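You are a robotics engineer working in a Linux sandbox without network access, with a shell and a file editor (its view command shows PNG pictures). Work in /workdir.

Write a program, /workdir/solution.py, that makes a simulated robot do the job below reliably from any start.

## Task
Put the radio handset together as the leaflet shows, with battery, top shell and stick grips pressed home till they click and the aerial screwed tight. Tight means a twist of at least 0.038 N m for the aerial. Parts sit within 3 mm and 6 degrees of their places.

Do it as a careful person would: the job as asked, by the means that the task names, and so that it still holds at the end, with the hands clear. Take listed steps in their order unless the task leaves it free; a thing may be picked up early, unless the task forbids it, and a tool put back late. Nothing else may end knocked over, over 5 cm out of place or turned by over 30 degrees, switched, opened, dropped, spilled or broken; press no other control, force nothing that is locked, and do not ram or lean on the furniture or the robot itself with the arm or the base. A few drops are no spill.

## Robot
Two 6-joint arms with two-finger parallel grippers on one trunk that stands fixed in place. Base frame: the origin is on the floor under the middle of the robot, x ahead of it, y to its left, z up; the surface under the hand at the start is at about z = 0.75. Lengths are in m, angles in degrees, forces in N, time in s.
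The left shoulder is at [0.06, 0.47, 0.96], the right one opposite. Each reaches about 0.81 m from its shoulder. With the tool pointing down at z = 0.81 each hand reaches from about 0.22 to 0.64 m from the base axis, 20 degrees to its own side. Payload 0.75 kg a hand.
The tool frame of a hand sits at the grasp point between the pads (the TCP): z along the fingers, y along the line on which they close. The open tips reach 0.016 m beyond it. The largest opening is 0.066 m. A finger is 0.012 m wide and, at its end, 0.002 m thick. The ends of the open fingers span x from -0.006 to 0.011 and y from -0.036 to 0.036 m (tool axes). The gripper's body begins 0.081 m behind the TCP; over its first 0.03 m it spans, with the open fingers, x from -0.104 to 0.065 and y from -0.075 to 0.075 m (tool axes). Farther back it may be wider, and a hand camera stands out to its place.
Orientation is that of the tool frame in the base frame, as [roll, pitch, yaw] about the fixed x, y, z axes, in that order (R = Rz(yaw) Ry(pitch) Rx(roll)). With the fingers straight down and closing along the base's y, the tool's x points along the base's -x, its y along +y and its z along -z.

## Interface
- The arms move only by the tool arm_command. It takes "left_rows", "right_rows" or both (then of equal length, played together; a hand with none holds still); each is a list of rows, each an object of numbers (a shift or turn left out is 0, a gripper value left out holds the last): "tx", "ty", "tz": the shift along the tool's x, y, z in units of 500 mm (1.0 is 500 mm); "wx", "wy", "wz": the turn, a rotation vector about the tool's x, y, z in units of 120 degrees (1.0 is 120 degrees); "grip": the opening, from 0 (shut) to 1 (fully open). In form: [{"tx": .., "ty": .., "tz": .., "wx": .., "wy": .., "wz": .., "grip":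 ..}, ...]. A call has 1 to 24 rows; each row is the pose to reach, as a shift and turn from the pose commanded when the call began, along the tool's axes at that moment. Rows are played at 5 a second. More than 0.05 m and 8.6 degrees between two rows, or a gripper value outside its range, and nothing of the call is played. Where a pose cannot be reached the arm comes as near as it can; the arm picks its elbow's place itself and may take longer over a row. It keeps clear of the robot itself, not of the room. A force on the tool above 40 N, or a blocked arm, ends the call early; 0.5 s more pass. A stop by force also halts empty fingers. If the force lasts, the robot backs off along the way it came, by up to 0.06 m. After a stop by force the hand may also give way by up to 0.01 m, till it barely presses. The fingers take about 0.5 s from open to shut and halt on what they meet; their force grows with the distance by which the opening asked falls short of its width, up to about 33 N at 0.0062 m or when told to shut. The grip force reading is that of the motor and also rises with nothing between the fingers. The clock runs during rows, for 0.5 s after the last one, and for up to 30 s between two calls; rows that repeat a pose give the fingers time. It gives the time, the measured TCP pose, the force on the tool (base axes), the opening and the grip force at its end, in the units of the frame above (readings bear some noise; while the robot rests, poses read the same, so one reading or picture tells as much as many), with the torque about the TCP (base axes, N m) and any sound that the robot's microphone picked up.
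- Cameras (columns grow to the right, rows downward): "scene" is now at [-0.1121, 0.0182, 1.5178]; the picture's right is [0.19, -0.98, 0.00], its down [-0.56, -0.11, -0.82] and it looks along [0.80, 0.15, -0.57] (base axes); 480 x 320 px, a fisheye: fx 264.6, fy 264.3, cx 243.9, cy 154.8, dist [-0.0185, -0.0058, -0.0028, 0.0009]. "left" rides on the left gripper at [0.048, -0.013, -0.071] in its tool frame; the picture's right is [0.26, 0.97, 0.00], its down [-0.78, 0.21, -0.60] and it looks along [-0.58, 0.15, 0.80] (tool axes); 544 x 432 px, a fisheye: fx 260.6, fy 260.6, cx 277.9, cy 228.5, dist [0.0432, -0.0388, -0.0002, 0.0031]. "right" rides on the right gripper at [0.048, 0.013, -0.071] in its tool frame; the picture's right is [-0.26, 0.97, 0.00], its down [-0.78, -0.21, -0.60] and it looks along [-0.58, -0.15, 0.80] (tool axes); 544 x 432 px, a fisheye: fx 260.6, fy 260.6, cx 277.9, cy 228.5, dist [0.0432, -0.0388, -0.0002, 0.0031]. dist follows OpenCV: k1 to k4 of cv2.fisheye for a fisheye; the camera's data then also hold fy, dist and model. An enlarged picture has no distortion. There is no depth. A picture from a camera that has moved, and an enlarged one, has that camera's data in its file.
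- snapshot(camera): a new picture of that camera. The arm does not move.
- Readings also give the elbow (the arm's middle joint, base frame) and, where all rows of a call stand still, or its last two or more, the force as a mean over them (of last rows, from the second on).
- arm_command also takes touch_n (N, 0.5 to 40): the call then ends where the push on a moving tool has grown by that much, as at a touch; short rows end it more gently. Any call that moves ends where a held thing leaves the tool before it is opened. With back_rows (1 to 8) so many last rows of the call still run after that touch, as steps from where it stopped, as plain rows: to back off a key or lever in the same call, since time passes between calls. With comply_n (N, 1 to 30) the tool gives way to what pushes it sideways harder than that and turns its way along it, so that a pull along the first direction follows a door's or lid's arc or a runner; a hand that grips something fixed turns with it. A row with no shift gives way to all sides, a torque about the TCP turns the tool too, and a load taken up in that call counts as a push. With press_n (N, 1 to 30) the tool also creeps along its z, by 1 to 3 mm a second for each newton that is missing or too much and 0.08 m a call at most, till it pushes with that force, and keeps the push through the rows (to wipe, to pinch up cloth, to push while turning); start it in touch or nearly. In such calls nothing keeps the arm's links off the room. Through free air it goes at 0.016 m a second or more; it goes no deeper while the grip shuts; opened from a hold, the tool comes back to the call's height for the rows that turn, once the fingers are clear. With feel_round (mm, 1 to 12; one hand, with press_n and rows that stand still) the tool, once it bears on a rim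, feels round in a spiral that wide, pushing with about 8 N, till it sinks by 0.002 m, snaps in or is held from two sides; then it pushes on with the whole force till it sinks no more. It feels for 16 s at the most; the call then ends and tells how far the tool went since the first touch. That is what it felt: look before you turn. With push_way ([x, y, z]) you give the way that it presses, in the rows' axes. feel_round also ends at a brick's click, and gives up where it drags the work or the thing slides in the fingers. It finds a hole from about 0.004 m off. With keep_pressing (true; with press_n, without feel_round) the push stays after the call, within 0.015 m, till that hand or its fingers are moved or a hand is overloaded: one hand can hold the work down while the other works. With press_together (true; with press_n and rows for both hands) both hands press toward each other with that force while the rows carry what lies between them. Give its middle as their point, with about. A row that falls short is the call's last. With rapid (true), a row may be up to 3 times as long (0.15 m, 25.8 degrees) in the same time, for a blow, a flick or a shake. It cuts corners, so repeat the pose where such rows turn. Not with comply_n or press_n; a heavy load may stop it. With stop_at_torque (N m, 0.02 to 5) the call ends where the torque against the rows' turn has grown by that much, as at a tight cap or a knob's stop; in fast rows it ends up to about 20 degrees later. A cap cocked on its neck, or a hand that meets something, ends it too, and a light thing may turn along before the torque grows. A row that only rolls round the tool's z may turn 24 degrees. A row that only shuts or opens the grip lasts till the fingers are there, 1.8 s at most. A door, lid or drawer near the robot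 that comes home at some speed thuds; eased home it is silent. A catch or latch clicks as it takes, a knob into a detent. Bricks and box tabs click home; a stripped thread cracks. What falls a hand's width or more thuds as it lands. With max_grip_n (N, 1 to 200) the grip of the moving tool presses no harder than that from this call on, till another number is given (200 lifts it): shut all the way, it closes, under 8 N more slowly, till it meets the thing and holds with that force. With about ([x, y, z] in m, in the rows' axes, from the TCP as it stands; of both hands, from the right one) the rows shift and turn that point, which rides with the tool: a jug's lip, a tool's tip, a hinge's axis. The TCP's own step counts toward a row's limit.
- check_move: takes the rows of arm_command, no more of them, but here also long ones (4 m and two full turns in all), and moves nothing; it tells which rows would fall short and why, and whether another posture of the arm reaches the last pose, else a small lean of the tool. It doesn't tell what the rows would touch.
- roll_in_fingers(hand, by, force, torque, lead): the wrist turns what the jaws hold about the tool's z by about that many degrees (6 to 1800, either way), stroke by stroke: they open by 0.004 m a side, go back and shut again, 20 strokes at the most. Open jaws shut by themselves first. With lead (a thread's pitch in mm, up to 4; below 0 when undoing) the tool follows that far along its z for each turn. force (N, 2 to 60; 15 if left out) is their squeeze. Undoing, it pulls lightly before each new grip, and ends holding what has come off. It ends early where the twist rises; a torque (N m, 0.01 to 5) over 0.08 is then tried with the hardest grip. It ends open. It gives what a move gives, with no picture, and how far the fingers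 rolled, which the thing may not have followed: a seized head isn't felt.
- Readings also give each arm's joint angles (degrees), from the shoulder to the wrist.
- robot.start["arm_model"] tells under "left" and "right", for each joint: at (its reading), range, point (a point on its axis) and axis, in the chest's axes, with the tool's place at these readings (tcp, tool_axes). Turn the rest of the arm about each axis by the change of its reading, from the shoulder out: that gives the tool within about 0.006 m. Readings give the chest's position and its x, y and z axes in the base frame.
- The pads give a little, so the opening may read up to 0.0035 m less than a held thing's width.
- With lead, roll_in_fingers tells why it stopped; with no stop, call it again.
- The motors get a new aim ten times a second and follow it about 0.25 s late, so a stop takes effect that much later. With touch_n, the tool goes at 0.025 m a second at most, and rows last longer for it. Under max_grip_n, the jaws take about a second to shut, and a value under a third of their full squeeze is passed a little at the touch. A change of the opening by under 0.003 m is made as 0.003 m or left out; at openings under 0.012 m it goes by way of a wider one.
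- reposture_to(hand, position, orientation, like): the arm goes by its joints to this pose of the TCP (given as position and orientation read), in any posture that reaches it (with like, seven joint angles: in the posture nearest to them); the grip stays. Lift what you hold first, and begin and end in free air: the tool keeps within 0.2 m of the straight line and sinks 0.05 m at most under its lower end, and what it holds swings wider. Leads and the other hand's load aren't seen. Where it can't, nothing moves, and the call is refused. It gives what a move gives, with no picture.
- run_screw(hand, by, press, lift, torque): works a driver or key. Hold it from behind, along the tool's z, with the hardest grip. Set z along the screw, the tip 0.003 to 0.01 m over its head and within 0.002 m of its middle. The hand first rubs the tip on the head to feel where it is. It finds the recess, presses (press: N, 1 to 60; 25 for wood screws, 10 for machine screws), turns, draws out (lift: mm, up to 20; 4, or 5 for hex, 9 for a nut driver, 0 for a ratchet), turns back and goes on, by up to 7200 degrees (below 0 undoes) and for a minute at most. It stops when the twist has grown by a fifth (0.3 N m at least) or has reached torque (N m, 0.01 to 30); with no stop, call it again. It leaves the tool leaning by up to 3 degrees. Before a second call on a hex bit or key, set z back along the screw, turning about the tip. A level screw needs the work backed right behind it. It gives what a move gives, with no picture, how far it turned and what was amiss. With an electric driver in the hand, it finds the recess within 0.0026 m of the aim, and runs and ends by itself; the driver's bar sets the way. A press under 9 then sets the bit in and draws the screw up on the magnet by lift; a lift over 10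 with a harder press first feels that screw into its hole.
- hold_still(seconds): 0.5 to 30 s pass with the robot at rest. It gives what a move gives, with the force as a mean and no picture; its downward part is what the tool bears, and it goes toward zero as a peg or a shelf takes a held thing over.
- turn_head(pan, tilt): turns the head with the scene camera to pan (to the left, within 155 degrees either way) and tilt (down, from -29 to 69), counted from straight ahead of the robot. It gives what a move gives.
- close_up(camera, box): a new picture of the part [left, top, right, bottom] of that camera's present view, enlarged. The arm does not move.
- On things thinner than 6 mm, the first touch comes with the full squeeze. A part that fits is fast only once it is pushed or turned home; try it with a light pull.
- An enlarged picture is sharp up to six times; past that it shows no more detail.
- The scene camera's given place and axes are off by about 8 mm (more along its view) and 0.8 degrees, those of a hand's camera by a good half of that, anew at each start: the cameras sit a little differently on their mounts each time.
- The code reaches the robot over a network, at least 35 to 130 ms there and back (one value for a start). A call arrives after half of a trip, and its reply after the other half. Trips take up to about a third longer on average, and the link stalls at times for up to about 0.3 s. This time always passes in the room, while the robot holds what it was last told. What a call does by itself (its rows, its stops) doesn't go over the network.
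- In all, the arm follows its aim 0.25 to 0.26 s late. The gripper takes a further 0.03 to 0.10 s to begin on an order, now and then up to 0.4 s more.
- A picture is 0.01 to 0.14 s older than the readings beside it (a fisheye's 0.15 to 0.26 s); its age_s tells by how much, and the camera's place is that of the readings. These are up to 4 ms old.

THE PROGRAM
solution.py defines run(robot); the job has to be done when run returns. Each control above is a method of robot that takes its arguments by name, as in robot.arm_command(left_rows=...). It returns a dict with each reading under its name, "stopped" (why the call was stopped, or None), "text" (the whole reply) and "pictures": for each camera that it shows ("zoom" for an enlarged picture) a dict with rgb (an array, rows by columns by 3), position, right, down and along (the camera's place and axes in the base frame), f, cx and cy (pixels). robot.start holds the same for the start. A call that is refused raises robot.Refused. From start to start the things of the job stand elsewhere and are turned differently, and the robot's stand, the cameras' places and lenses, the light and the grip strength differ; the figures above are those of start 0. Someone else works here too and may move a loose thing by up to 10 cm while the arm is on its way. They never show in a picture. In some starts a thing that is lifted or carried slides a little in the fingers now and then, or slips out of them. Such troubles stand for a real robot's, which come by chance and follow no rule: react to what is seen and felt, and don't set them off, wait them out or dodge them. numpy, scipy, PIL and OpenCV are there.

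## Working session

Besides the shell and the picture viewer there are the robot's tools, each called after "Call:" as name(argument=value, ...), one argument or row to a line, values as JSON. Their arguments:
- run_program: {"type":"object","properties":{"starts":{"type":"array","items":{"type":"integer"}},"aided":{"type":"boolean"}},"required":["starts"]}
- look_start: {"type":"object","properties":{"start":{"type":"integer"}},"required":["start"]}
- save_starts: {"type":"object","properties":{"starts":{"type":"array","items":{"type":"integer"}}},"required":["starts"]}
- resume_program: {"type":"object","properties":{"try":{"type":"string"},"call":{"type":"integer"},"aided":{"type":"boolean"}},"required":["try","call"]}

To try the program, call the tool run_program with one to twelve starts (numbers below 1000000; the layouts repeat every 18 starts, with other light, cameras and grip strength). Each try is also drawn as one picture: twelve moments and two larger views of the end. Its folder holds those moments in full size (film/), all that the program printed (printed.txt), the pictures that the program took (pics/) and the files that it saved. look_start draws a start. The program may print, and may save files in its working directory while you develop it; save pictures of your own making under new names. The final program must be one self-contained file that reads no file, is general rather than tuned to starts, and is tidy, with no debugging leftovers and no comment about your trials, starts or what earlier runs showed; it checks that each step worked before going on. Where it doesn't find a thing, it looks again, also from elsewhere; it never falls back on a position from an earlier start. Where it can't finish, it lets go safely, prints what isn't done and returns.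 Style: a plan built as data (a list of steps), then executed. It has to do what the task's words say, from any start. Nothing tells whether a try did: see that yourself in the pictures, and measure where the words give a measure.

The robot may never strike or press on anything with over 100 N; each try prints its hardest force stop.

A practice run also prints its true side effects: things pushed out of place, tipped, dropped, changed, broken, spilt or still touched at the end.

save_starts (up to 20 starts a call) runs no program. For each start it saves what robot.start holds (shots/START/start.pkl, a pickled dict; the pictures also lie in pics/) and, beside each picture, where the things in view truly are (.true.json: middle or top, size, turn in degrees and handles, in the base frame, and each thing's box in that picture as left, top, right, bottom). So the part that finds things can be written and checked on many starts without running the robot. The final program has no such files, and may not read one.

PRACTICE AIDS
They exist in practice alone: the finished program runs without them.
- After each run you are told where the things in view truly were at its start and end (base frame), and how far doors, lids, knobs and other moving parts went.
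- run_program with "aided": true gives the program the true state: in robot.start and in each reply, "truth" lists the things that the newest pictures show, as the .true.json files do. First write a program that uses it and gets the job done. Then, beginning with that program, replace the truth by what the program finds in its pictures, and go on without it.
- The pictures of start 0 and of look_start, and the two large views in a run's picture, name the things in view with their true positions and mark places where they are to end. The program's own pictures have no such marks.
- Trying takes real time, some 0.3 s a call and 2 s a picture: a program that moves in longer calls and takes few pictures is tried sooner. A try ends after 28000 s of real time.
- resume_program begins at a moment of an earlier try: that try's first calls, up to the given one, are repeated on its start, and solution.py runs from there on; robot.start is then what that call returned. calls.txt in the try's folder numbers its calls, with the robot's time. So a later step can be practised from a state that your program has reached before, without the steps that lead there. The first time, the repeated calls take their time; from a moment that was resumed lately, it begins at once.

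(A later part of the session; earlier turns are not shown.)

```bash
cd /workdir/dev && wc -l *.py && cat geo.py
```

```text
  238 arm.py
    8 build.py
   52 dv.py
    5 dv2.py
    1 err1.py
  363 geo.py
  100 models.py
   15 mont.py
  203 plan.py
  147 shapes.py
   14 t16.py
   19 t17.py
   33 truth.py
   19 x0.py
 1217 total
import math
from dataclasses import dataclass, field

import cv2
import numpy as np
from scipy.optimize import least_squares
from scipy.spatial import ConvexHull
from scipy.spatial.transform import Rotation

MM = 0.001


# ---------------------------------------------------------------- poses

def pose(p=(0, 0, 0), R=None):
    T = np.eye(4)
    T[:3, 3] = p
    if R is not None:
        T[:3, :3] = R
    return T


def rpy(roll=0.0, pitch=0.0, yaw=0.0):
    return Rotation.from_euler("xyz", [roll, pitch, yaw], degrees=True).as_matrix()


def turn(vector):
    return Rotation.from_rotvec(vector).as_matrix()


def turn_of(R):
    return Rotation.from_matrix(R[:3, :3]).as_rotvec()


def inv(T):
    return pose(-T[:3, :3].T @ T[:3, 3], T[:3, :3].T)


def carry(T, points):
    return np.asarray(points) @ T[:3, :3].T + T[:3, 3]


def step(twist):
    return pose(twist[:3], turn(twist[3:]))


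def gap(A, B):
    """The shift and turn that lead from pose A to pose B, in A's axes."""
    D = inv(A) @ B
    return np.r_[D[:3, 3], turn_of(D)]


def unit(v):
    v = np.asarray(v, float)
    return v / np.maximum(np.linalg.norm(v, axis=-1, keepdims=True), 1e-12)


def shifted(T, offset):
    return pose(T[:3, 3] + offset, T[:3, :3])


DOWN = rpy(180, 0, 180)


# ---------------------------------------------------------------- shapes

def outline(width, length, radius=0.0, centre=(0, 0), pieces=4):
    """Corners of a rectangle with rounded corners, counter-clockwise."""
    points = []
    for k, (sx, sy) in enumerate(((1, 1), (-1, 1), (-1, -1), (1, -1))):
        for a in np.radians(90 * k + np.linspace(0, 90, pieces + 1 if radius else 1)):
            points.append((sx * (width / 2 - radius) + radius * math.cos(a), sy * (length / 2 - radius) + radius * math.sin(a)))
    return np.array(points) + centre


def circle(radius, centre=(0, 0), pieces=24):
    a = np.linspace(0, 2 * np.pi, pieces, endpoint=False)
    return np.c_[np.cos(a), np.sin(a)] * radius + centre


def level(points, z):
    return np.c_[points, np.full(len(points), z)]


class Shape:
    """The edges that a camera can find on a thing, and the convex solids that hide edges. Built in mm."""

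    def __init__(self, spacing=1.5):
        self.spacing = spacing
        self.points, self.tangents = np.zeros((0, 3)), np.zeros((0, 3))
        self.rounds, self.solids, self.corners = np.zeros((0, 8)), [], []

    def line(self, a, b):
        a, b = np.array(a, float), np.array(b, float)
        n = max(1, int(np.linalg.norm(b - a) / self.spacing + 0.47))
        along = (np.arange(n)[:, None] + 0.5) / n
        self.points = np.r_[self.points, (a + along * (b - a)) * MM]
        self.tangents = np.r_[self.tangents, np.tile(unit(b - a), (n, 1))]

    def path(self, corners):
        for a, b in zip(corners[:-1], corners[1:]):
            self.line(a, b)

    def loop(self, corners, z):
        self.path(level(np.r_[corners, corners[:1]], z))

    def ring(self, radius, z, centre=(0, 0)):
        rim = circle(1.0, pieces=max(10, int(2 * np.pi * radius / self.spacing + 0.47)))
        self.points = np.r_[self.points, level(rim * radius + centre, z) * MM]
        self.tangents = np.r_[self.tangents, level(rim[:, ::-1] * (-1, 1), 0)]

    def solid(self, corners):
        corners = np.array(corners, float) * MM
        self.corners.append(corners)
        self.solids.append(np.unique(ConvexHull(corners).equations.round(6), axis=0))

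    def prism(self, corners, bottom, top, foot=True):
        self.solid(np.r_[level(corners, bottom), level(corners, top)])
        self.loop(corners, top)
        if foot:
            self.loop(corners, bottom)
        if len(corners) == 4:
            for x, y in corners:
                self.line((x, y, bottom), (x, y, top))

    def cone(self, a, b, first, last):
        """A round surface from a to b with these radii at its ends. Its outline depends on the view."""
        a, b = np.array(a, float), np.array(b, float)
        n = int(np.linalg.norm(b - a) / self.spacing + 0.47)
        along = (np.arange(n)[:, None] + 0.5) / max(n, 1)
        taper = (last - first) / np.linalg.norm(b - a)
        self.rounds = np.r_[self.rounds, np.c_[(a + along * (b - a)) * MM, np.tile(unit(b - a), (n, 1)),
                                               (first + along * (last - first)) * MM, np.full(n, taper)]]

    def turned(self, profile, centre=(0, 0), rings=None):
        """A round body from its (radius, height) corners, of which all or those listed in rings show as edges."""
        for k, (r, z) in enumerate(profile):
            if rings is None or k in rings:
                self.ring(r, z, centre)
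        for (r0, z0), (r1, z1) in zip(profile[:-1], profile[1:]):
            if z1 - z0 > 0.2:
                self.solid(np.r_[level(circle(r0, centre, 12), z0), level(circle(r1, centre, 12), z1)])
                self.cone((*centre, z0), (*centre, z1), r0, r1)

    def add(self, other, T):
        """Take in another shape that stands at pose T."""
        self.points = np.r_[self.points, carry(T, other.points)]
        self.tangents = np.r_[self.tangents, other.tangents @ T[:3, :3].T]
        middle, axis, sizes = np.split(other.rounds, [3, 6], axis=1)
        self.rounds = np.r_[self.rounds, np.c_[carry(T, middle), axis @ T[:3, :3].T, sizes]]
        self.corners += [carry(T, corners) for corners in other.corners]
        self.solids += [planes @ inv(T) for planes in other.solids]
        return self

    def edges(self, eye):
        """Edge points and tangents, with the outlines of the round surfaces as seen from eye."""
        middle, axis, radius, taper = np.split(self.rounds, [3, 6, 7], axis=1)
        height = ((eye - middle) * axis).sum(1, keepdims=True)
        out = eye - middle - height * axis
        cosine = (radius + taper * height) / np.maximum(np.linalg.norm(out, axis=1, keepdims=True), 1e-9)
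        keep = np.abs(cosine[:, 0]) < 0.98
        points, tangents = [self.points], [self.tangents]
        for sign in (1, -1):
            side = cosine * unit(out) + sign * np.sqrt(np.maximum(1 - cosine ** 2, 0)) * np.cross(axis, unit(out))
            points.append((middle + radius * side)[keep])
            tangents.append(unit(axis + taper * side)[keep])
        return np.concatenate(points), np.concatenate(tangents)

    def hides(self, eye, points, margin=-0.1 * MM):
        """Which points lie behind one of the solids, grown by margin."""
        hidden = np.zeros(len(points), bool)
        for planes in self.solids:
            start = planes[:, :3] @ eye + planes[:, 3] - margin
            slope = (points - eye) @ planes[:, :3].T
            at = -start / np.where(np.abs(slope) < 1e-12, 1e-12, slope)
            enter = np.where(slope < 0, at, 0).max(1)
            leave = np.where(slope >= 0, at, 1).min(1)
            hidden |= (enter < leave) & (enter < 1)
        return hidden


# ---------------------------------------------------------------- pictures

class Shot:
    """An enlarged picture with the pose of its camera (x right, y down, z along the view)."""

    def __init__(self, picture, T=None):
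        self.rgb = picture["rgb"]
        self.smooth = cv2.GaussianBlur(self.rgb.astype(np.float32), (0, 0), 0.9)
        self.f, self.centre = picture["f"], np.array([picture["cx"], picture["cy"]])
        self.T = camera_pose(picture) if T is None else T
        self.size = np.array(self.rgb.shape[1::-1])

    def project(self, points):
        local = carry(inv(self.T), points)
        return self.f * local[..., :2] / np.maximum(local[..., 2:], 1e-4) + self.centre

    def ray(self, pixel):
        pixel = np.asarray(pixel, float)
        local = np.concatenate([(pixel - self.centre) / self.f, np.ones_like(pixel[..., :1])], -1)
        return unit(local @ self.T[:3, :3].T)

    def on_level(self, pixel, z):
        ray = self.ray(pixel)
        return self.T[:3, 3] + ray * ((z - self.T[2, 3]) / ray[..., 2:])

    def inside(self, pixels, border=3):
        return ((pixels > border) & (pixels < self.size - 1 - border)).all(-1)

    def sample(self, pixels):
        grid = pixels.astype(np.float32)
        return cv2.remap(self.smooth, grid[..., 0], grid[..., 1], cv2.INTER_LINEAR, borderMode=cv2.BORDER_REPLICATE)

    def edges_across(self, pixels, normals, reach, keep=4):
        """Offsets along the normals (px) and strengths of the clearest edges near each pixel."""
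        offsets = np.arange(-reach - 2, reach + 3)
        across = pixels[:, None] + offsets[None, :, None] * normals[:, None]
        along = normals[:, None, ::-1] * (-1, 1)
        profile = sum(self.sample(across + k * along) for k in (-3, -1.5, 0, 1.5, 3)) / 5
        change = (profile[:, 2:] - profile[:, :-2]) / 2
        slope = np.sqrt((change ** 2).mean(-1) + 3 * change.var(-1))
        before, peak, after = slope[:, :-2], slope[:, 1:-1], slope[:, 2:]
        strength = np.where((peak > before) & (peak >= after), peak / (0.7 + 0.012 * profile[:, 2:-2].mean(-1)), 0)
        place = offsets[2:-2] + 0.5 * (before - after) / np.minimum(before - 2 * peak + after, -1e-6)
        best = np.argsort(-strength, 1)[:, :keep]
        return np.take_along_axis(place, best, 1), np.take_along_axis(strength, best, 1)


def camera_pose(picture):
    axes = np.array([picture["right"], picture["down"], picture["along"]], float).T
    return pose(picture["position"], Rotation.from_matrix(axes).as_matrix())


def seen_edges(shape, T, shot, screens=()):
    """The shape's edge points in view: their indices, points, pixels and normals in the picture."""
    eye = carry(inv(T), shot.T[:3, 3])
    points, tangents = shape.edges(eye)
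    world = carry(T, points)
    pixels = shot.project(world)
    along = shot.project(carry(T, points + 1e-4 * tangents)) - pixels
    depth = (world - shot.T[:3, 3]) @ shot.T[:3, 2]
    index = np.flatnonzero(shot.inside(pixels) & (depth > 0.02) & (np.linalg.norm(along, axis=1) * depth > 3e-5 * shot.f))
    index = index[~shape.hides(eye, points[index])]
    for other, place, margin in screens:
        index = index[~other.hides(carry(inv(place), shot.T[:3, 3]), carry(inv(place), world[index]), margin)]
    return index, points[index], pixels[index], unit(along[index])[:, ::-1] * (-1, 1)


def slopes(points, normals, T, shot):
    """How far each point moves along its normal (px) for a small shift and turn of the shape."""
    local = inv(shot.T) @ T
    at = carry(local, points)
    push = np.c_[normals, -(normals * at[:, :2]).sum(1) / at[:, 2]] * (shot.f / at[:, 2:]) @ local[:3, :3]
    return np.c_[push, np.cross(points, push)]


def nearest_edges(miss, strength, scale):
    """For each point, the offset of its likeliest edge and how much to trust it."""
    trust = np.clip(strength - 1, 0, 3) / 3 * np.exp(-0.5 * (miss / scale) ** 2)
    pick = trust.argmax(1)[:, None]
    return np.take_along_axis(miss, pick, 1)[:, 0], np.take_along_axis(trust, pick, 1)[:, 0]


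def belief(shift, tilt, spin=None):
    """How firmly a fit is held to its guess, from the errors expected in mm and degrees."""
    return np.diag(1 / np.r_[np.broadcast_to(shift, 3) * MM, np.radians(np.r_[np.broadcast_to(tilt, 2), tilt if spin is None else spin])] ** 2)


LOOSE = belief(30, 20)


def refine(shape, T, shots, screens=(), guess=None, stiffness=LOOSE, scales=(5, 2.5, 1.2, 0.8)):
    """Lay the shape's edges on the pictures' edges. Returns the pose, the share of edges found and the information."""
    guess = T if guess is None else guess
    share, information = 0.0, np.zeros((6, 6))
    for scale in scales:
        found = []
        for shot in shots:
            _, points, pixels, normals = seen_edges(shape, T, shot, screens)
            if len(points):
                found.append((shot, points, pixels, normals) + shot.edges_across(pixels, normals, int(2.5 * scale + 2)))
        if sum(len(f[1]) for f in found) < 12:
            return T, 0.0, np.zeros((6, 6))
        for _ in range(5):
            information, pull, trusts = np.zeros((6, 6)), np.zeros(6), []
            for shot, points, pixels, normals, place, strength in found:
                moved = ((shot.project(carry(T, points)) - pixels) * normals).sum(1)
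                miss, trust = nearest_edges(place - moved[:, None], strength, scale)
                J = slopes(points, normals, T, shot)
                weighted = J.T * trust / (2 * scale) ** 2
                information += weighted @ J
                pull += weighted @ miss
                trusts.append(trust)
            T = T @ step(np.linalg.solve(information + stiffness, pull + stiffness @ gap(T, guess)))
        share = np.concatenate(trusts).mean()
    return T, share, information


def edge_maps(shot, shrink):
    """Edge strength of the shrunken picture for eight directions."""
    small = cv2.resize(shot.smooth, None, fx=1 / shrink, fy=1 / shrink, interpolation=cv2.INTER_AREA)
    gx, gy = (cv2.Sobel(small, cv2.CV_32F, dx, 1 - dx) / 8 for dx in (1, 0))
    floor = 1.0 + 0.03 * cv2.blur(small.mean(-1), (3, 3))
    maps = []
    for a in np.arange(8) * np.pi / 8:
        across, along = (np.sqrt((g ** 2).mean(-1) + 3 * g.var(-1)) for g in (gx * math.cos(a) + gy * math.sin(a), gy * math.cos(a) - gx * math.sin(a)))
        strength = np.clip((across - 1.5 * along) / floor - 0.3, 0, 1).astype(np.float32)
        maps.append(cv2.GaussianBlur(strength, (0, 0), 0.8) - 0.6 * cv2.GaussianBlur(strength, (0, 0), 4))
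    return maps


def candidates(shape, T, shot, screens, reach, rolls=(0,), ranges=(1,), keep=3):
    """Poses within reach (m) across the line of sight at which the shape's edges fall on edges of the picture."""
    eye = shot.T[:3, 3]
    _, points, pixels, _ = seen_edges(shape, T, shot, screens)
    if len(points) < 12:
        return []
    middle = carry(T, points.mean(0))
    sight, distance = unit(middle - eye), np.linalg.norm(middle - eye)
    shrink = int(np.clip(np.ptp(pixels, axis=0).max() / 110, 1, 4))
    r = int(min(reach * shot.f / distance, 200) / shrink) + 1
    maps = [np.pad(m, r + 1) for m in edge_maps(shot, shrink)]
    peaks = []
    for roll in rolls:
        for factor in ranges:
            trial = pose(eye + (middle - eye) * factor, turn(sight * math.radians(roll))) @ pose(-middle) @ T
            _, points, pixels, normals = seen_edges(shape, trial, shot, screens)
            every = max(1, len(points) // 250)
            cells = np.round((pixels[::every] + 0.5) / shrink - 0.5).astype(int)
            bins = np.round(np.arctan2(normals[::every, 1], normals[::every, 0]) * 8 / np.pi).astype(int) % 8
            score = np.zeros((2 * r + 1, 2 * r + 1), np.float32)
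            for (u, v), b in zip(cells, bins):
                score += maps[b][v + 1:v + 2 * r + 2, u + 1:u + 2 * r + 2]
            score /= max(len(cells), 12)
            tops = np.argwhere((score == cv2.dilate(score, np.ones((5, 5)))) & (score > max(0.7 * score.max(), 0)))
            peaks += [(score[v, u], trial, (np.array([u, v]) - r) * shrink) for v, u in tops]
    poses = []
    for _, trial, shift in sorted(peaks, key=lambda p: -p[0]):
        at = carry(trial, carry(inv(T), middle))
        moved = shifted(trial, eye + shot.ray(shot.project(at) + shift) * np.linalg.norm(at - eye) - at)
        if all(np.linalg.norm(gap(moved, other) * (1, 1, 1, 0.03, 0.03, 0.03)) > 0.0015 for other in poses):
            poses.append(moved)
        if len(poses) == keep:
            break
    return poses


def shaken(shape, fit, shots, screens, guess, stiffness):
    """The best of a fit and of fits begun beside it, in the directions that the pictures tell least about."""
    T, _, information = fit
    size = np.r_[1, 1, 1, [1 / np.ptp(shape.points, axis=0).max()] * 3]
    values, ways = np.linalg.eigh((information + stiffness) * np.outer(size, size))
    spread = math.sqrt(sum(len(seen_edges(shape, T, shot, screens)[0]) for shot in shots))
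    nudges = [sign * min(spread / math.sqrt(value), 0.008) * way * size for value, way in zip(values[:3], ways.T) for sign in (1, -1)]
    return max([fit] + [refine(shape, T @ step(n), shots, screens, guess, stiffness, (2, 1.2)) for n in nudges], key=lambda f: f[1])


def locate(shape, T, shots, screens=(), reach=0.01, rolls=(0,), ranges=(1,), stiffness=LOOSE, keep=3):
    """The best fit of the shape within reach of pose T: pose, share of edges found, information."""
    starts = [T] + candidates(shape, T, shots[0], screens, reach, rolls, ranges, keep)
    fits = [refine(shape, start, shots, screens, T, stiffness, scales) for start in starts for scales in ((6, 3, 1.2), (2, 1.2))]
    fit = shaken(shape, max(fits, key=lambda f: f[1]), shots, screens, T, stiffness)
    return refine(shape, fit[0], shots, screens, T, stiffness, (1.2, 0.9))
```

```bash
cd /workdir/dev && cat shapes.py
```

```text
from geo import *


# ---------------------------------------------------------------- the parts, in mm, turned as the leaflet shows them

BOARD = outline(250, 520, centre=(-10, 0))
BOARD_HEIGHT = 14
TABLE = 0.75


def board_shape():
    shape = Shape(8)
    shape.prism(BOARD, -BOARD_HEIGHT, 0, foot=False)
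    return shape


def stands_shape():
    """The pegs and rails on the board."""
    shape = Shape(8)
    for centre in ((-75, -127), (-75, -172), (-40, -222)):
        shape.prism(outline(5, 5, centre=centre), 0, 7)
    for y in (148, 192):
        shape.prism(outline(48, 6, centre=(35, y)), 0, 8)
    return shape


def lower_shell_shape():
    """The lower shell between the blocks that hold it on the board."""
    shape = Shape(2)
    outer, inner = outline(54, 160, 9.1), outline(48.9, 154.9, 6.5)
    for k in range(len(outer)):
        wall = np.array([outer[k - 1], outer[k], inner[k], inner[k - 1]])
        shape.solid(np.r_[level(wall, 0), level(wall, 13.7)])
    shape.solid(np.r_[level(inner, 0), level(inner, 2.8)])
    for corners, z in ((outer, 13.7), (inner, 13.7), (inner, 2.8), (outer, 0)):
        shape.loop(corners, z)
    for side in (1, -1):
        for centre, size in [((side * 33.3, y), (10.9, 21.7)) for y in (57.9, 0, -57.9)] + [((0, side * 86.2), (21.7, 10.9))]:
            shape.prism(outline(*size, centre=centre), 0, 8.45)
            shape.ring(2.2, 9, centre)
        shape.turned([(4, 2.8), (4, 10.8), (1.96, 10.8), (1.96, 15.75)], (side * 13, -21 + side * 34))
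        shape.turned([(3, 2.8), (3, 10.8)], (-side * 13, -21 + side * 34))
        for y in (29.2, 67.6):
            shape.prism(outline(1.85, 9.5, centre=(side * 14.5, y)), 2.8, 6.7)
        for y in (22, -66):
            shape.prism(outline(3.4, 8.1, centre=(side * 22.7, y)), 2.8, 16)
    shape.prism(outline(30.8, 2.5, centre=(0, 23)), 2.8, 6.7)
    shape.turned([(4.45, 2.8), (4.45, 25.3), (2, 25.3), (2, 33.8)], (0, -69))
    return shape


def battery_shape():
    shape = Shape(1.5)
    core = outline(24, 42.8, centre=(0, -1.6))
    shape.solid(np.concatenate([level(outline(24 + 2 * r, 42.8 + 2 * r, r, (0, -1.6), 2), 8.5 + side * z)
                                for r, z in ((1, 7.5), (0.7, 8.2), (0.01, 8.5)) for side in (1, -1)]))
    for k in range(4):
        for a, b in (((*core[k - 1], 1), (*core[k], 1)), ((*core[k - 1], 16), (*core[k], 16)), ((*core[k], 1), (*core[k], 16))):
            shape.cone(a, b, 1, 1)
    shape.line((-12, 11.85, 17), (12, 11.85, 17))
    shape.path([(-12.8, 11.85, 16.8), (-12.8, 20.6, 16.8), (12.8, 20.6, 16.8), (12.8, 11.85, 16.8)])
    for x, radius in ((-6.3, 2.9), (6.3, 3.7)):
        shape.add(round_shape([(radius, 20.8), (radius, 24)], rings=(1,), spacing=1.5), pose((x * MM, 0, 8.5 * MM), rpy(-90)))
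    return shape


def circuit_board_shape():
    shape = Shape(1.5)
    shape.prism(outline(38, 80, 2.66, pieces=2), 0, 1.6, foot=False)
    for side in (1, -1):
        centre = (0, side * 22.95)
        shape.ring(2.24, 1.6, (side * 13, side * 34))
        shape.prism(outline(15.2, 15.2, centre=centre), 1.6, 11.8, foot=False)
        shape.prism(outline(3.8, 9.75, centre=(-9.5, centre[1])), 2.3, 10.95)
        shape.ring(4.96, 12.1, centre)
        shape.turned([(2.2, 14.5), (2.2, 28.25), (1.3, 29.15)], centre, rings=(1, 2))
    shape.prism(outline(6.8, 6.8), 1.6, 4.1)
    shape.turned([(2, 4.1), (2, 10.2)])
    shape.prism(outline(5, 18, centre=(13.45, 0)), 1.6, 3.3, foot=False)
    shape.turned([(2.5, 1.6), (2.5, 9.1)], (-13.95, -12))
    return shape


def top_shell_shape():
    shape = Shape(2)
    shape.prism(outline(54, 160, 9), 0, 13.6)
    shape.loop(outline(29.9, 56, centre=(0, 45.2)), 13.6)
    for y in (2, -44):
        shape.ring(9.9, 14.1, (0, y))
        shape.ring(6.15, 14.1, (0, y))
    shape.ring(6.35, 13.6, (0, -21))
    shape.ring(2.5, 13.6, (0, -69))
    return shape


def round_shape(profile, rings=None, spacing=1.0):
    shape = Shape(spacing)
    shape.turned(profile, rings=rings)
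    return shape


def leaflet_shape():
    """A card folded like a tent."""
    shape = Shape(8)
    face = [(-96, -210, 0), (0, -210, 265), (0, 210, 265), (-96, 210, 0)]
    shape.path(face + face[:1])
    shape.solid(face + [(96, -210, 0), (96, 210, 0)])
    return shape


# ---------------------------------------------------------------- the hand, in mm in the tool frame

OPENING = 0.066
PAD = np.array([2.9, 0, 13.8]) * MM
FINGER_TIP = np.array([(8.2, -0.1, 16.45), (-1.65, -0.15, 16.3), (-1.6, 1.5, 17.5), (7.9, 1.5, 17.5)])
FINGER_WAIST = np.array([(15.35, 3.95, -21.7), (-15.2, 3.6, -21.7), (-15, 18.4, -21.7), (15.75, 18.4, -21.7)])
FINGER_WINDOW = np.array([(-5.45, 3.8, -21.7), (1.9, 1.7, -1.2), (5.85, 3.8, -21.7)])
HAND_BODY = [((-36, 36), (-77, 77), (-135, -80)), ((-105, -36), (-26, 26), (-150, -78)), ((28, 67), (-32, 32), (-115, -58)),
             ((-45, 45), (-45, 45), (-220, -135))]


def fingers_shape(opening):
    shape = Shape(1)
    root = 2 * FINGER_WAIST - FINGER_TIP
    for side in (1, -1):
        tip, waist, window, far = ((p + (0, opening / MM / 2, 0)) * (1, side, 1) for p in (FINGER_TIP, FINGER_WAIST, FINGER_WINDOW, root))
        shape.solid(np.r_[tip, far])
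        shape.path([waist[1], tip[1], tip[0], tip[3], waist[3]])
        shape.path(window)
    return shape


def finger_points(opening):
    """Points on the outside of both fingers."""
    corners = [FINGER_TIP + share * (FINGER_WAIST - FINGER_TIP) for share in np.r_[0:0.5:0.1, 0.5:2.5:0.25]]
    points = np.concatenate([c + share * (np.roll(c, 1, 0) - c) for c in corners for share in (0, 0.33, 0.67)])
    points[:, 1] = np.minimum(points[:, 1], 30) + opening / MM / 2
    return np.r_[points, points * (1, -1, 1)] * MM


def body_points():
    """Points on the outside of the gripper's body and wrist."""
    points = []
    for box in HAND_BODY:
        grid = np.stack(np.meshgrid(*[np.linspace(a, b, int((b - a) / 14) + 2) for a, b in box]), -1).reshape(-1, 3)
        points.append(grid[((grid == np.min(box, 1)) | (grid == np.max(box, 1))).any(1)])
    return np.concatenate(points) * MM
```

```bash
cd /workdir/dev && cat arm.py
```

```text
from shapes import *


# ---------------------------------------------------------------- arms

def about(axis, angle):
    """Turns about the y (1) or z (2) axis, for one angle or many."""
    a, b = (axis + 1) % 3, (axis + 2) % 3
    R = np.zeros(np.shape(angle) + (3, 3))
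    R[..., axis, axis] = 1
    R[..., a, a] = R[..., b, b] = np.cos(angle)
    R[..., b, a] = np.sin(angle)
    R[..., a, b] = -R[..., b, a]
    return R


class Linkage:
    """Kinematics of one arm: base turn, shoulder, elbow and a three-joint wrist."""

    def __init__(self, model, chest):
        point, at = np.array(model["point"]), np.radians(model["at"])
        upper = point[3] - point[1]
        outward = about(2, at[0] * model["axis"][0][2])[:, 0]
        self.shoulder = point[1] + chest
        self.upper, self.fore = np.linalg.norm(upper), np.linalg.norm(point[5] - point[3])
        self.hand = np.linalg.norm(model["tcp"] - point[5])
        self.bend = math.atan2(upper @ outward, upper[2]) - at[1]

    def forward(self, q):
        base = about(2, q[0])
        fore = base @ about(1, q[1] + q[2])
        R = fore @ about(2, q[3]) @ about(1, q[4]) @ about(2, q[5])
        elbow = self.shoulder + base @ about(1, q[1] + self.bend)[:, 2] * self.upper
        return pose(elbow + fore[:, 2] * self.fore + R[:, 2] * self.hand, R)

    def wrist(self, T):
        return T[..., :3, 3] - self.hand * T[..., :3, 2] - self.shoulder

    def inverse(self, T):
        """Joint angles for one pose or many."""
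        x, y, z = np.moveaxis(self.wrist(T), -1, 0)
        cosine = (x * x + y * y + z * z - self.upper ** 2 - self.fore ** 2) / (2 * self.upper * self.fore)
        base, elbow = np.arctan2(y, x), np.arccos(np.clip(cosine, -1, 1))
        lift = np.arctan2(np.hypot(x, y), z) - np.arctan2(self.fore * np.sin(elbow), self.upper + self.fore * np.cos(elbow))
        M = about(1, -lift - elbow) @ about(2, -base) @ T[..., :3, :3]
        return np.stack([base, lift - self.bend, elbow + self.bend, np.arctan2(M[..., 1, 2], M[..., 0, 2]),
                         np.arccos(np.clip(M[..., 2, 2], -1, 1)), np.arctan2(M[..., 2, 1], -M[..., 2, 0])], -1)


def lens_pixels(lens, T, points):
    """Where points fall in the full fisheye picture of a camera at pose T."""
    local = carry(inv(T), np.atleast_2d(points))
    radius = np.maximum(np.hypot(local[:, 0], local[:, 1]), 1e-9)
    angle = np.arctan2(radius, local[:, 2])
    bent = angle * (1 + sum(k * angle ** (2 * n + 2) for n, k in enumerate(lens["dist"])))
    return local[:, :2] * (bent / radius)[:, None] * (lens["f"], lens["fy"]) + (lens["cx"], lens["cy"])


def eased(rows):
    """Shares of a way, one for each row, slower at both ends."""
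    speeds = [0.5] + [1.0] * int(rows - 0.001) + [0.5, 0.2] if rows > 0.5 else [1.0, 0.5] if rows > 0.1 else [1.0]
    return np.cumsum(speeds) / sum(speeds)


class Rig:
    """The robot and its latest readings."""

    def __init__(self, robot):
        self.robot, self.reply, self.clicks = robot, robot.start, 0
        self.arms = [Arm(self, "left"), Arm(self, "right")]

    def call(self, name, **arguments):
        self.reply = getattr(self.robot, name)(**arguments)
        self.clicks += self.reply["text"].count("click")
        return self.reply

    def enlarge(self, camera, T, points, margin):
        """An enlarged picture round the points, from a camera believed to be at pose T."""
        lens = self.robot.start["pictures"][camera]
        size = np.array(lens["rgb"].shape[1::-1])
        pixels = np.clip(lens_pixels(lens, T, points), 0, size)
        half = np.maximum(np.ptp(pixels, axis=0) / 2 + margin, 40)
        middle = np.clip((pixels.min(0) + pixels.max(0)) / 2, 40, size - 40)
        box = np.r_[np.maximum(middle - half, 0), np.minimum(middle + half, size)]
        return self.robot.close_up(camera=camera, box=[int(v) for v in box])["pictures"]["zoom"]


FRICTION = np.radians([0.3, 0.75, 0.48, 0.2, 0.13, 0.27])
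STIFFNESS = np.array([70, 265, 227, 40, 37, 25])
FINE_JOINTS = [1, 3, 4, 5]


class Arm:
    """One arm, moved by its joint angles, with friction and the errors of its readings allowed for."""

    def __init__(self, rig, side):
        start = rig.robot.start
        self.rig, self.side = rig, side
        self.linkage = Linkage(start["arm_model"][side], np.array(start["chest position"]))
        self.aim, self.opening = self.read(), OPENING
        self.mount = inv(self.aim) @ camera_pose(start["pictures"][side])
        self.errors, self.sightings = np.zeros((3, 6)), []
        self.bias, self.friction = np.zeros(6), FRICTION.copy()
        self.doubt = np.diag(np.r_[np.full(6, 0.01), 0.3 * FRICTION]) ** 2

    def reading(self, name):
        return self.rig.reply[f"{self.side}_{name}"]

    def read(self):
        return pose(self.reading("position"), rpy(*self.reading("orientation")))

    @property
    def q(self):
        return self.linkage.inverse(self.read())

    @property
    def tool(self):
        return self.tool_at(self.q)

    @property
    def camera(self):
        return self.tool @ self.mount @ step(self.errors[2])

    def tool_at(self, q):
        return step(self.errors[0]) @ self.linkage.forward(q + self.errors[1])

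    def joints_for(self, T):
        return self.linkage.inverse(inv(step(self.errors[0])) @ T) - self.errors[1]

    def calibrate(self, seen, fixture):
        """Fit the errors of the arm's foot, joints and camera to all sightings of the fixture."""
        self.sightings.append((self.q, inv(self.camera) @ seen))
        expected = np.r_[[0.012] * 3, [0.015] * 3, [0.03] * 6, [0.0003] * 3, [0.003] * 3]

        def misses(scaled):
            foot, joints, camera = (scaled * expected).reshape(3, 6)
            before, after = step(foot), self.mount @ step(camera)
            gaps = [gap(fixture, before @ self.linkage.forward(q + joints) @ after @ view) for q, view in self.sightings]
            return np.r_[np.ravel(np.array(gaps) / ([0.0005] * 3 + [0.005] * 3)), scaled]

        self.errors = (least_squares(misses, self.errors.ravel() / expected, loss="soft_l1", f_scale=2).x * expected).reshape(3, 6)

    def look(self, points, margin=12):
        """An enlarged picture round the points from the hand's camera."""
        return Shot(self.rig.enlarge(self.side, self.camera, points, margin), self.camera)

    def send(self, commands, **options):
        """Play joint commands as rows. Returns whether all of them were played."""
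        poses, last = [], self.aim
        for q in commands:
            goal = self.linkage.forward(q)
            change = gap(last, goal)
            n = int(max(np.linalg.norm(change[:3]) / 0.049, np.linalg.norm(change[3:]) / math.radians(8.5))) + 1
            poses += [last @ step(change * (k + 1) / n) for k in range(n)]
            last = goal
        return all(self.play(poses[first:first + 24], **options) for first in range(0, len(poses), 24))

    def play(self, poses, **options):
        rows = [dict(zip(("tx", "ty", "tz", "wx", "wy", "wz"), (gap(self.aim, T) * ([2] * 3 + [1.5 / np.pi] * 3)).round(7).tolist()),
                     grip=self.opening / OPENING) for T in poses]
        stopped = self.rig.call("arm_command", **{self.side + "_rows": rows}, **options)["stopped"]
        self.aim = self.read() if stopped else poses[-1]
        return not stopped

    def grip(self, opening, **options):
        self.opening = min(opening, OPENING)
        self.play([self.aim] * 2, **options)
        return self.reading("width")

    def follow(self, path, free=True):
        """Go through the joint angles of path. Each joint is led by its friction and ends unloaded."""
        start = at = self.q
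        way, commands = np.zeros(6), []
        for q in path:
            way, at = np.where(np.abs(q - at) > 0.0002, np.sign(q - at), way), q
            commands.append(q + self.bias + way * self.friction)
        done = self.send(commands + commands[-1:] * 2 + [at + self.bias])
        if done and free:
            self.learn(at, way, np.linalg.norm(at - start))
        return done

    def learn(self, goal, way, travel):
        """Update the joints' bias and friction from where they came to rest."""
        read, q = self.read(), self.q
        spread = self.linkage.inverse(np.array([read @ step(d) for d in np.diag([0.0003] * 3 + [0.002] * 3)])) - q
        noise = spread.T @ spread + np.diag(np.where(way, 0.0005, 1.0) ** 2)
        self.doubt[:6, :6] += np.eye(6) * ((0.004 * travel) ** 2 + 0.0001 ** 2)
        H = np.c_[np.eye(6), np.diag(way)]
        gain = self.doubt @ H.T @ np.linalg.inv(H @ self.doubt @ H.T + noise)
        change = gain @ np.clip(goal - q, -0.015, 0.015)
        self.bias, self.friction = self.bias + change[:6], np.clip(self.friction + change[6:], 0.4 * FRICTION, 2 * FRICTION)
        self.doubt -= gain @ H @ self.doubt

    def line(self, T, pace=1.0, start=None):
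        """Joint angles that take the tool along a straight line to T, one for each row."""
        first, last = self.q if start is None else start, self.joints_for(T)
        A = self.tool_at(first)
        swing = turn_of(inv(A) @ T @ pose(R=about(2, first[5] - last[5])))
        rows = max(np.linalg.norm(T[:3, 3] - A[:3, 3]) / 0.04, (np.linalg.norm(swing) + abs(last[5] - first[5])) / 0.14) / pace
        shares = eased(rows)
        path = self.joints_for(np.array([pose(A[:3, 3] + s * (T[:3, 3] - A[:3, 3]), A[:3, :3] @ turn(s * swing)) for s in shares]))
        path[:, 5] = first[5] + shares * (last[5] - first[5])
        return list(path)

    def jacobian(self, q, point):
        """How a point of the tool frame shifts, and the tool turns, for each joint."""
        T = self.tool_at(q)
        others = [self.tool_at(q + d) for d in np.eye(6) * 1e-5]
        return np.array([np.r_[carry(U, point) - carry(T, point), turn_of(U @ inv(T))] for U in others]).T / 1e-5

    def finely(self, T, point):
        """Joint angles that bring a point of the tool frame to its place at pose T, leaving the coarsest joints at rest."""
        q, weights = self.q, np.array([1, 1, 1, 0.01, 0.01, 0.04])
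        for _ in range(3):
            at = self.tool_at(q)
            miss = np.r_[carry(T, point) - carry(at, point), turn_of(T @ inv(at))]
            q[FINE_JOINTS] += np.linalg.lstsq(self.jacobian(q, point)[:, FINE_JOINTS] * weights[:, None], miss * weights, rcond=None)[0]
        return q

    def miss(self, T, point):
        return carry(T, point) - carry(self.tool, point)

    def nudge(self, T, point, free=True):
        q = self.q
        goal = self.finely(T, point)
        return self.follow([q + s * (goal - q) for s in eased(np.linalg.norm(self.miss(T, point)) / 0.008)], free)

    def settle(self, T, point, tolerance):
        """Bring a point of the tool frame to its place at pose T, the height three times less exactly."""
        for _ in range(5):
            if np.linalg.norm(self.miss(T, point) * (1, 1, 1 / 3)) < tolerance:
                break
            self.nudge(T, point)

    def push(self, q, point, forces):
        """Bear straight down through a point of the tool frame, with one of the forces in each row."""
        lead = -self.jacobian(q, point)[2] / STIFFNESS
        return self.send([q + self.bias + lead * force for force in forces])
```

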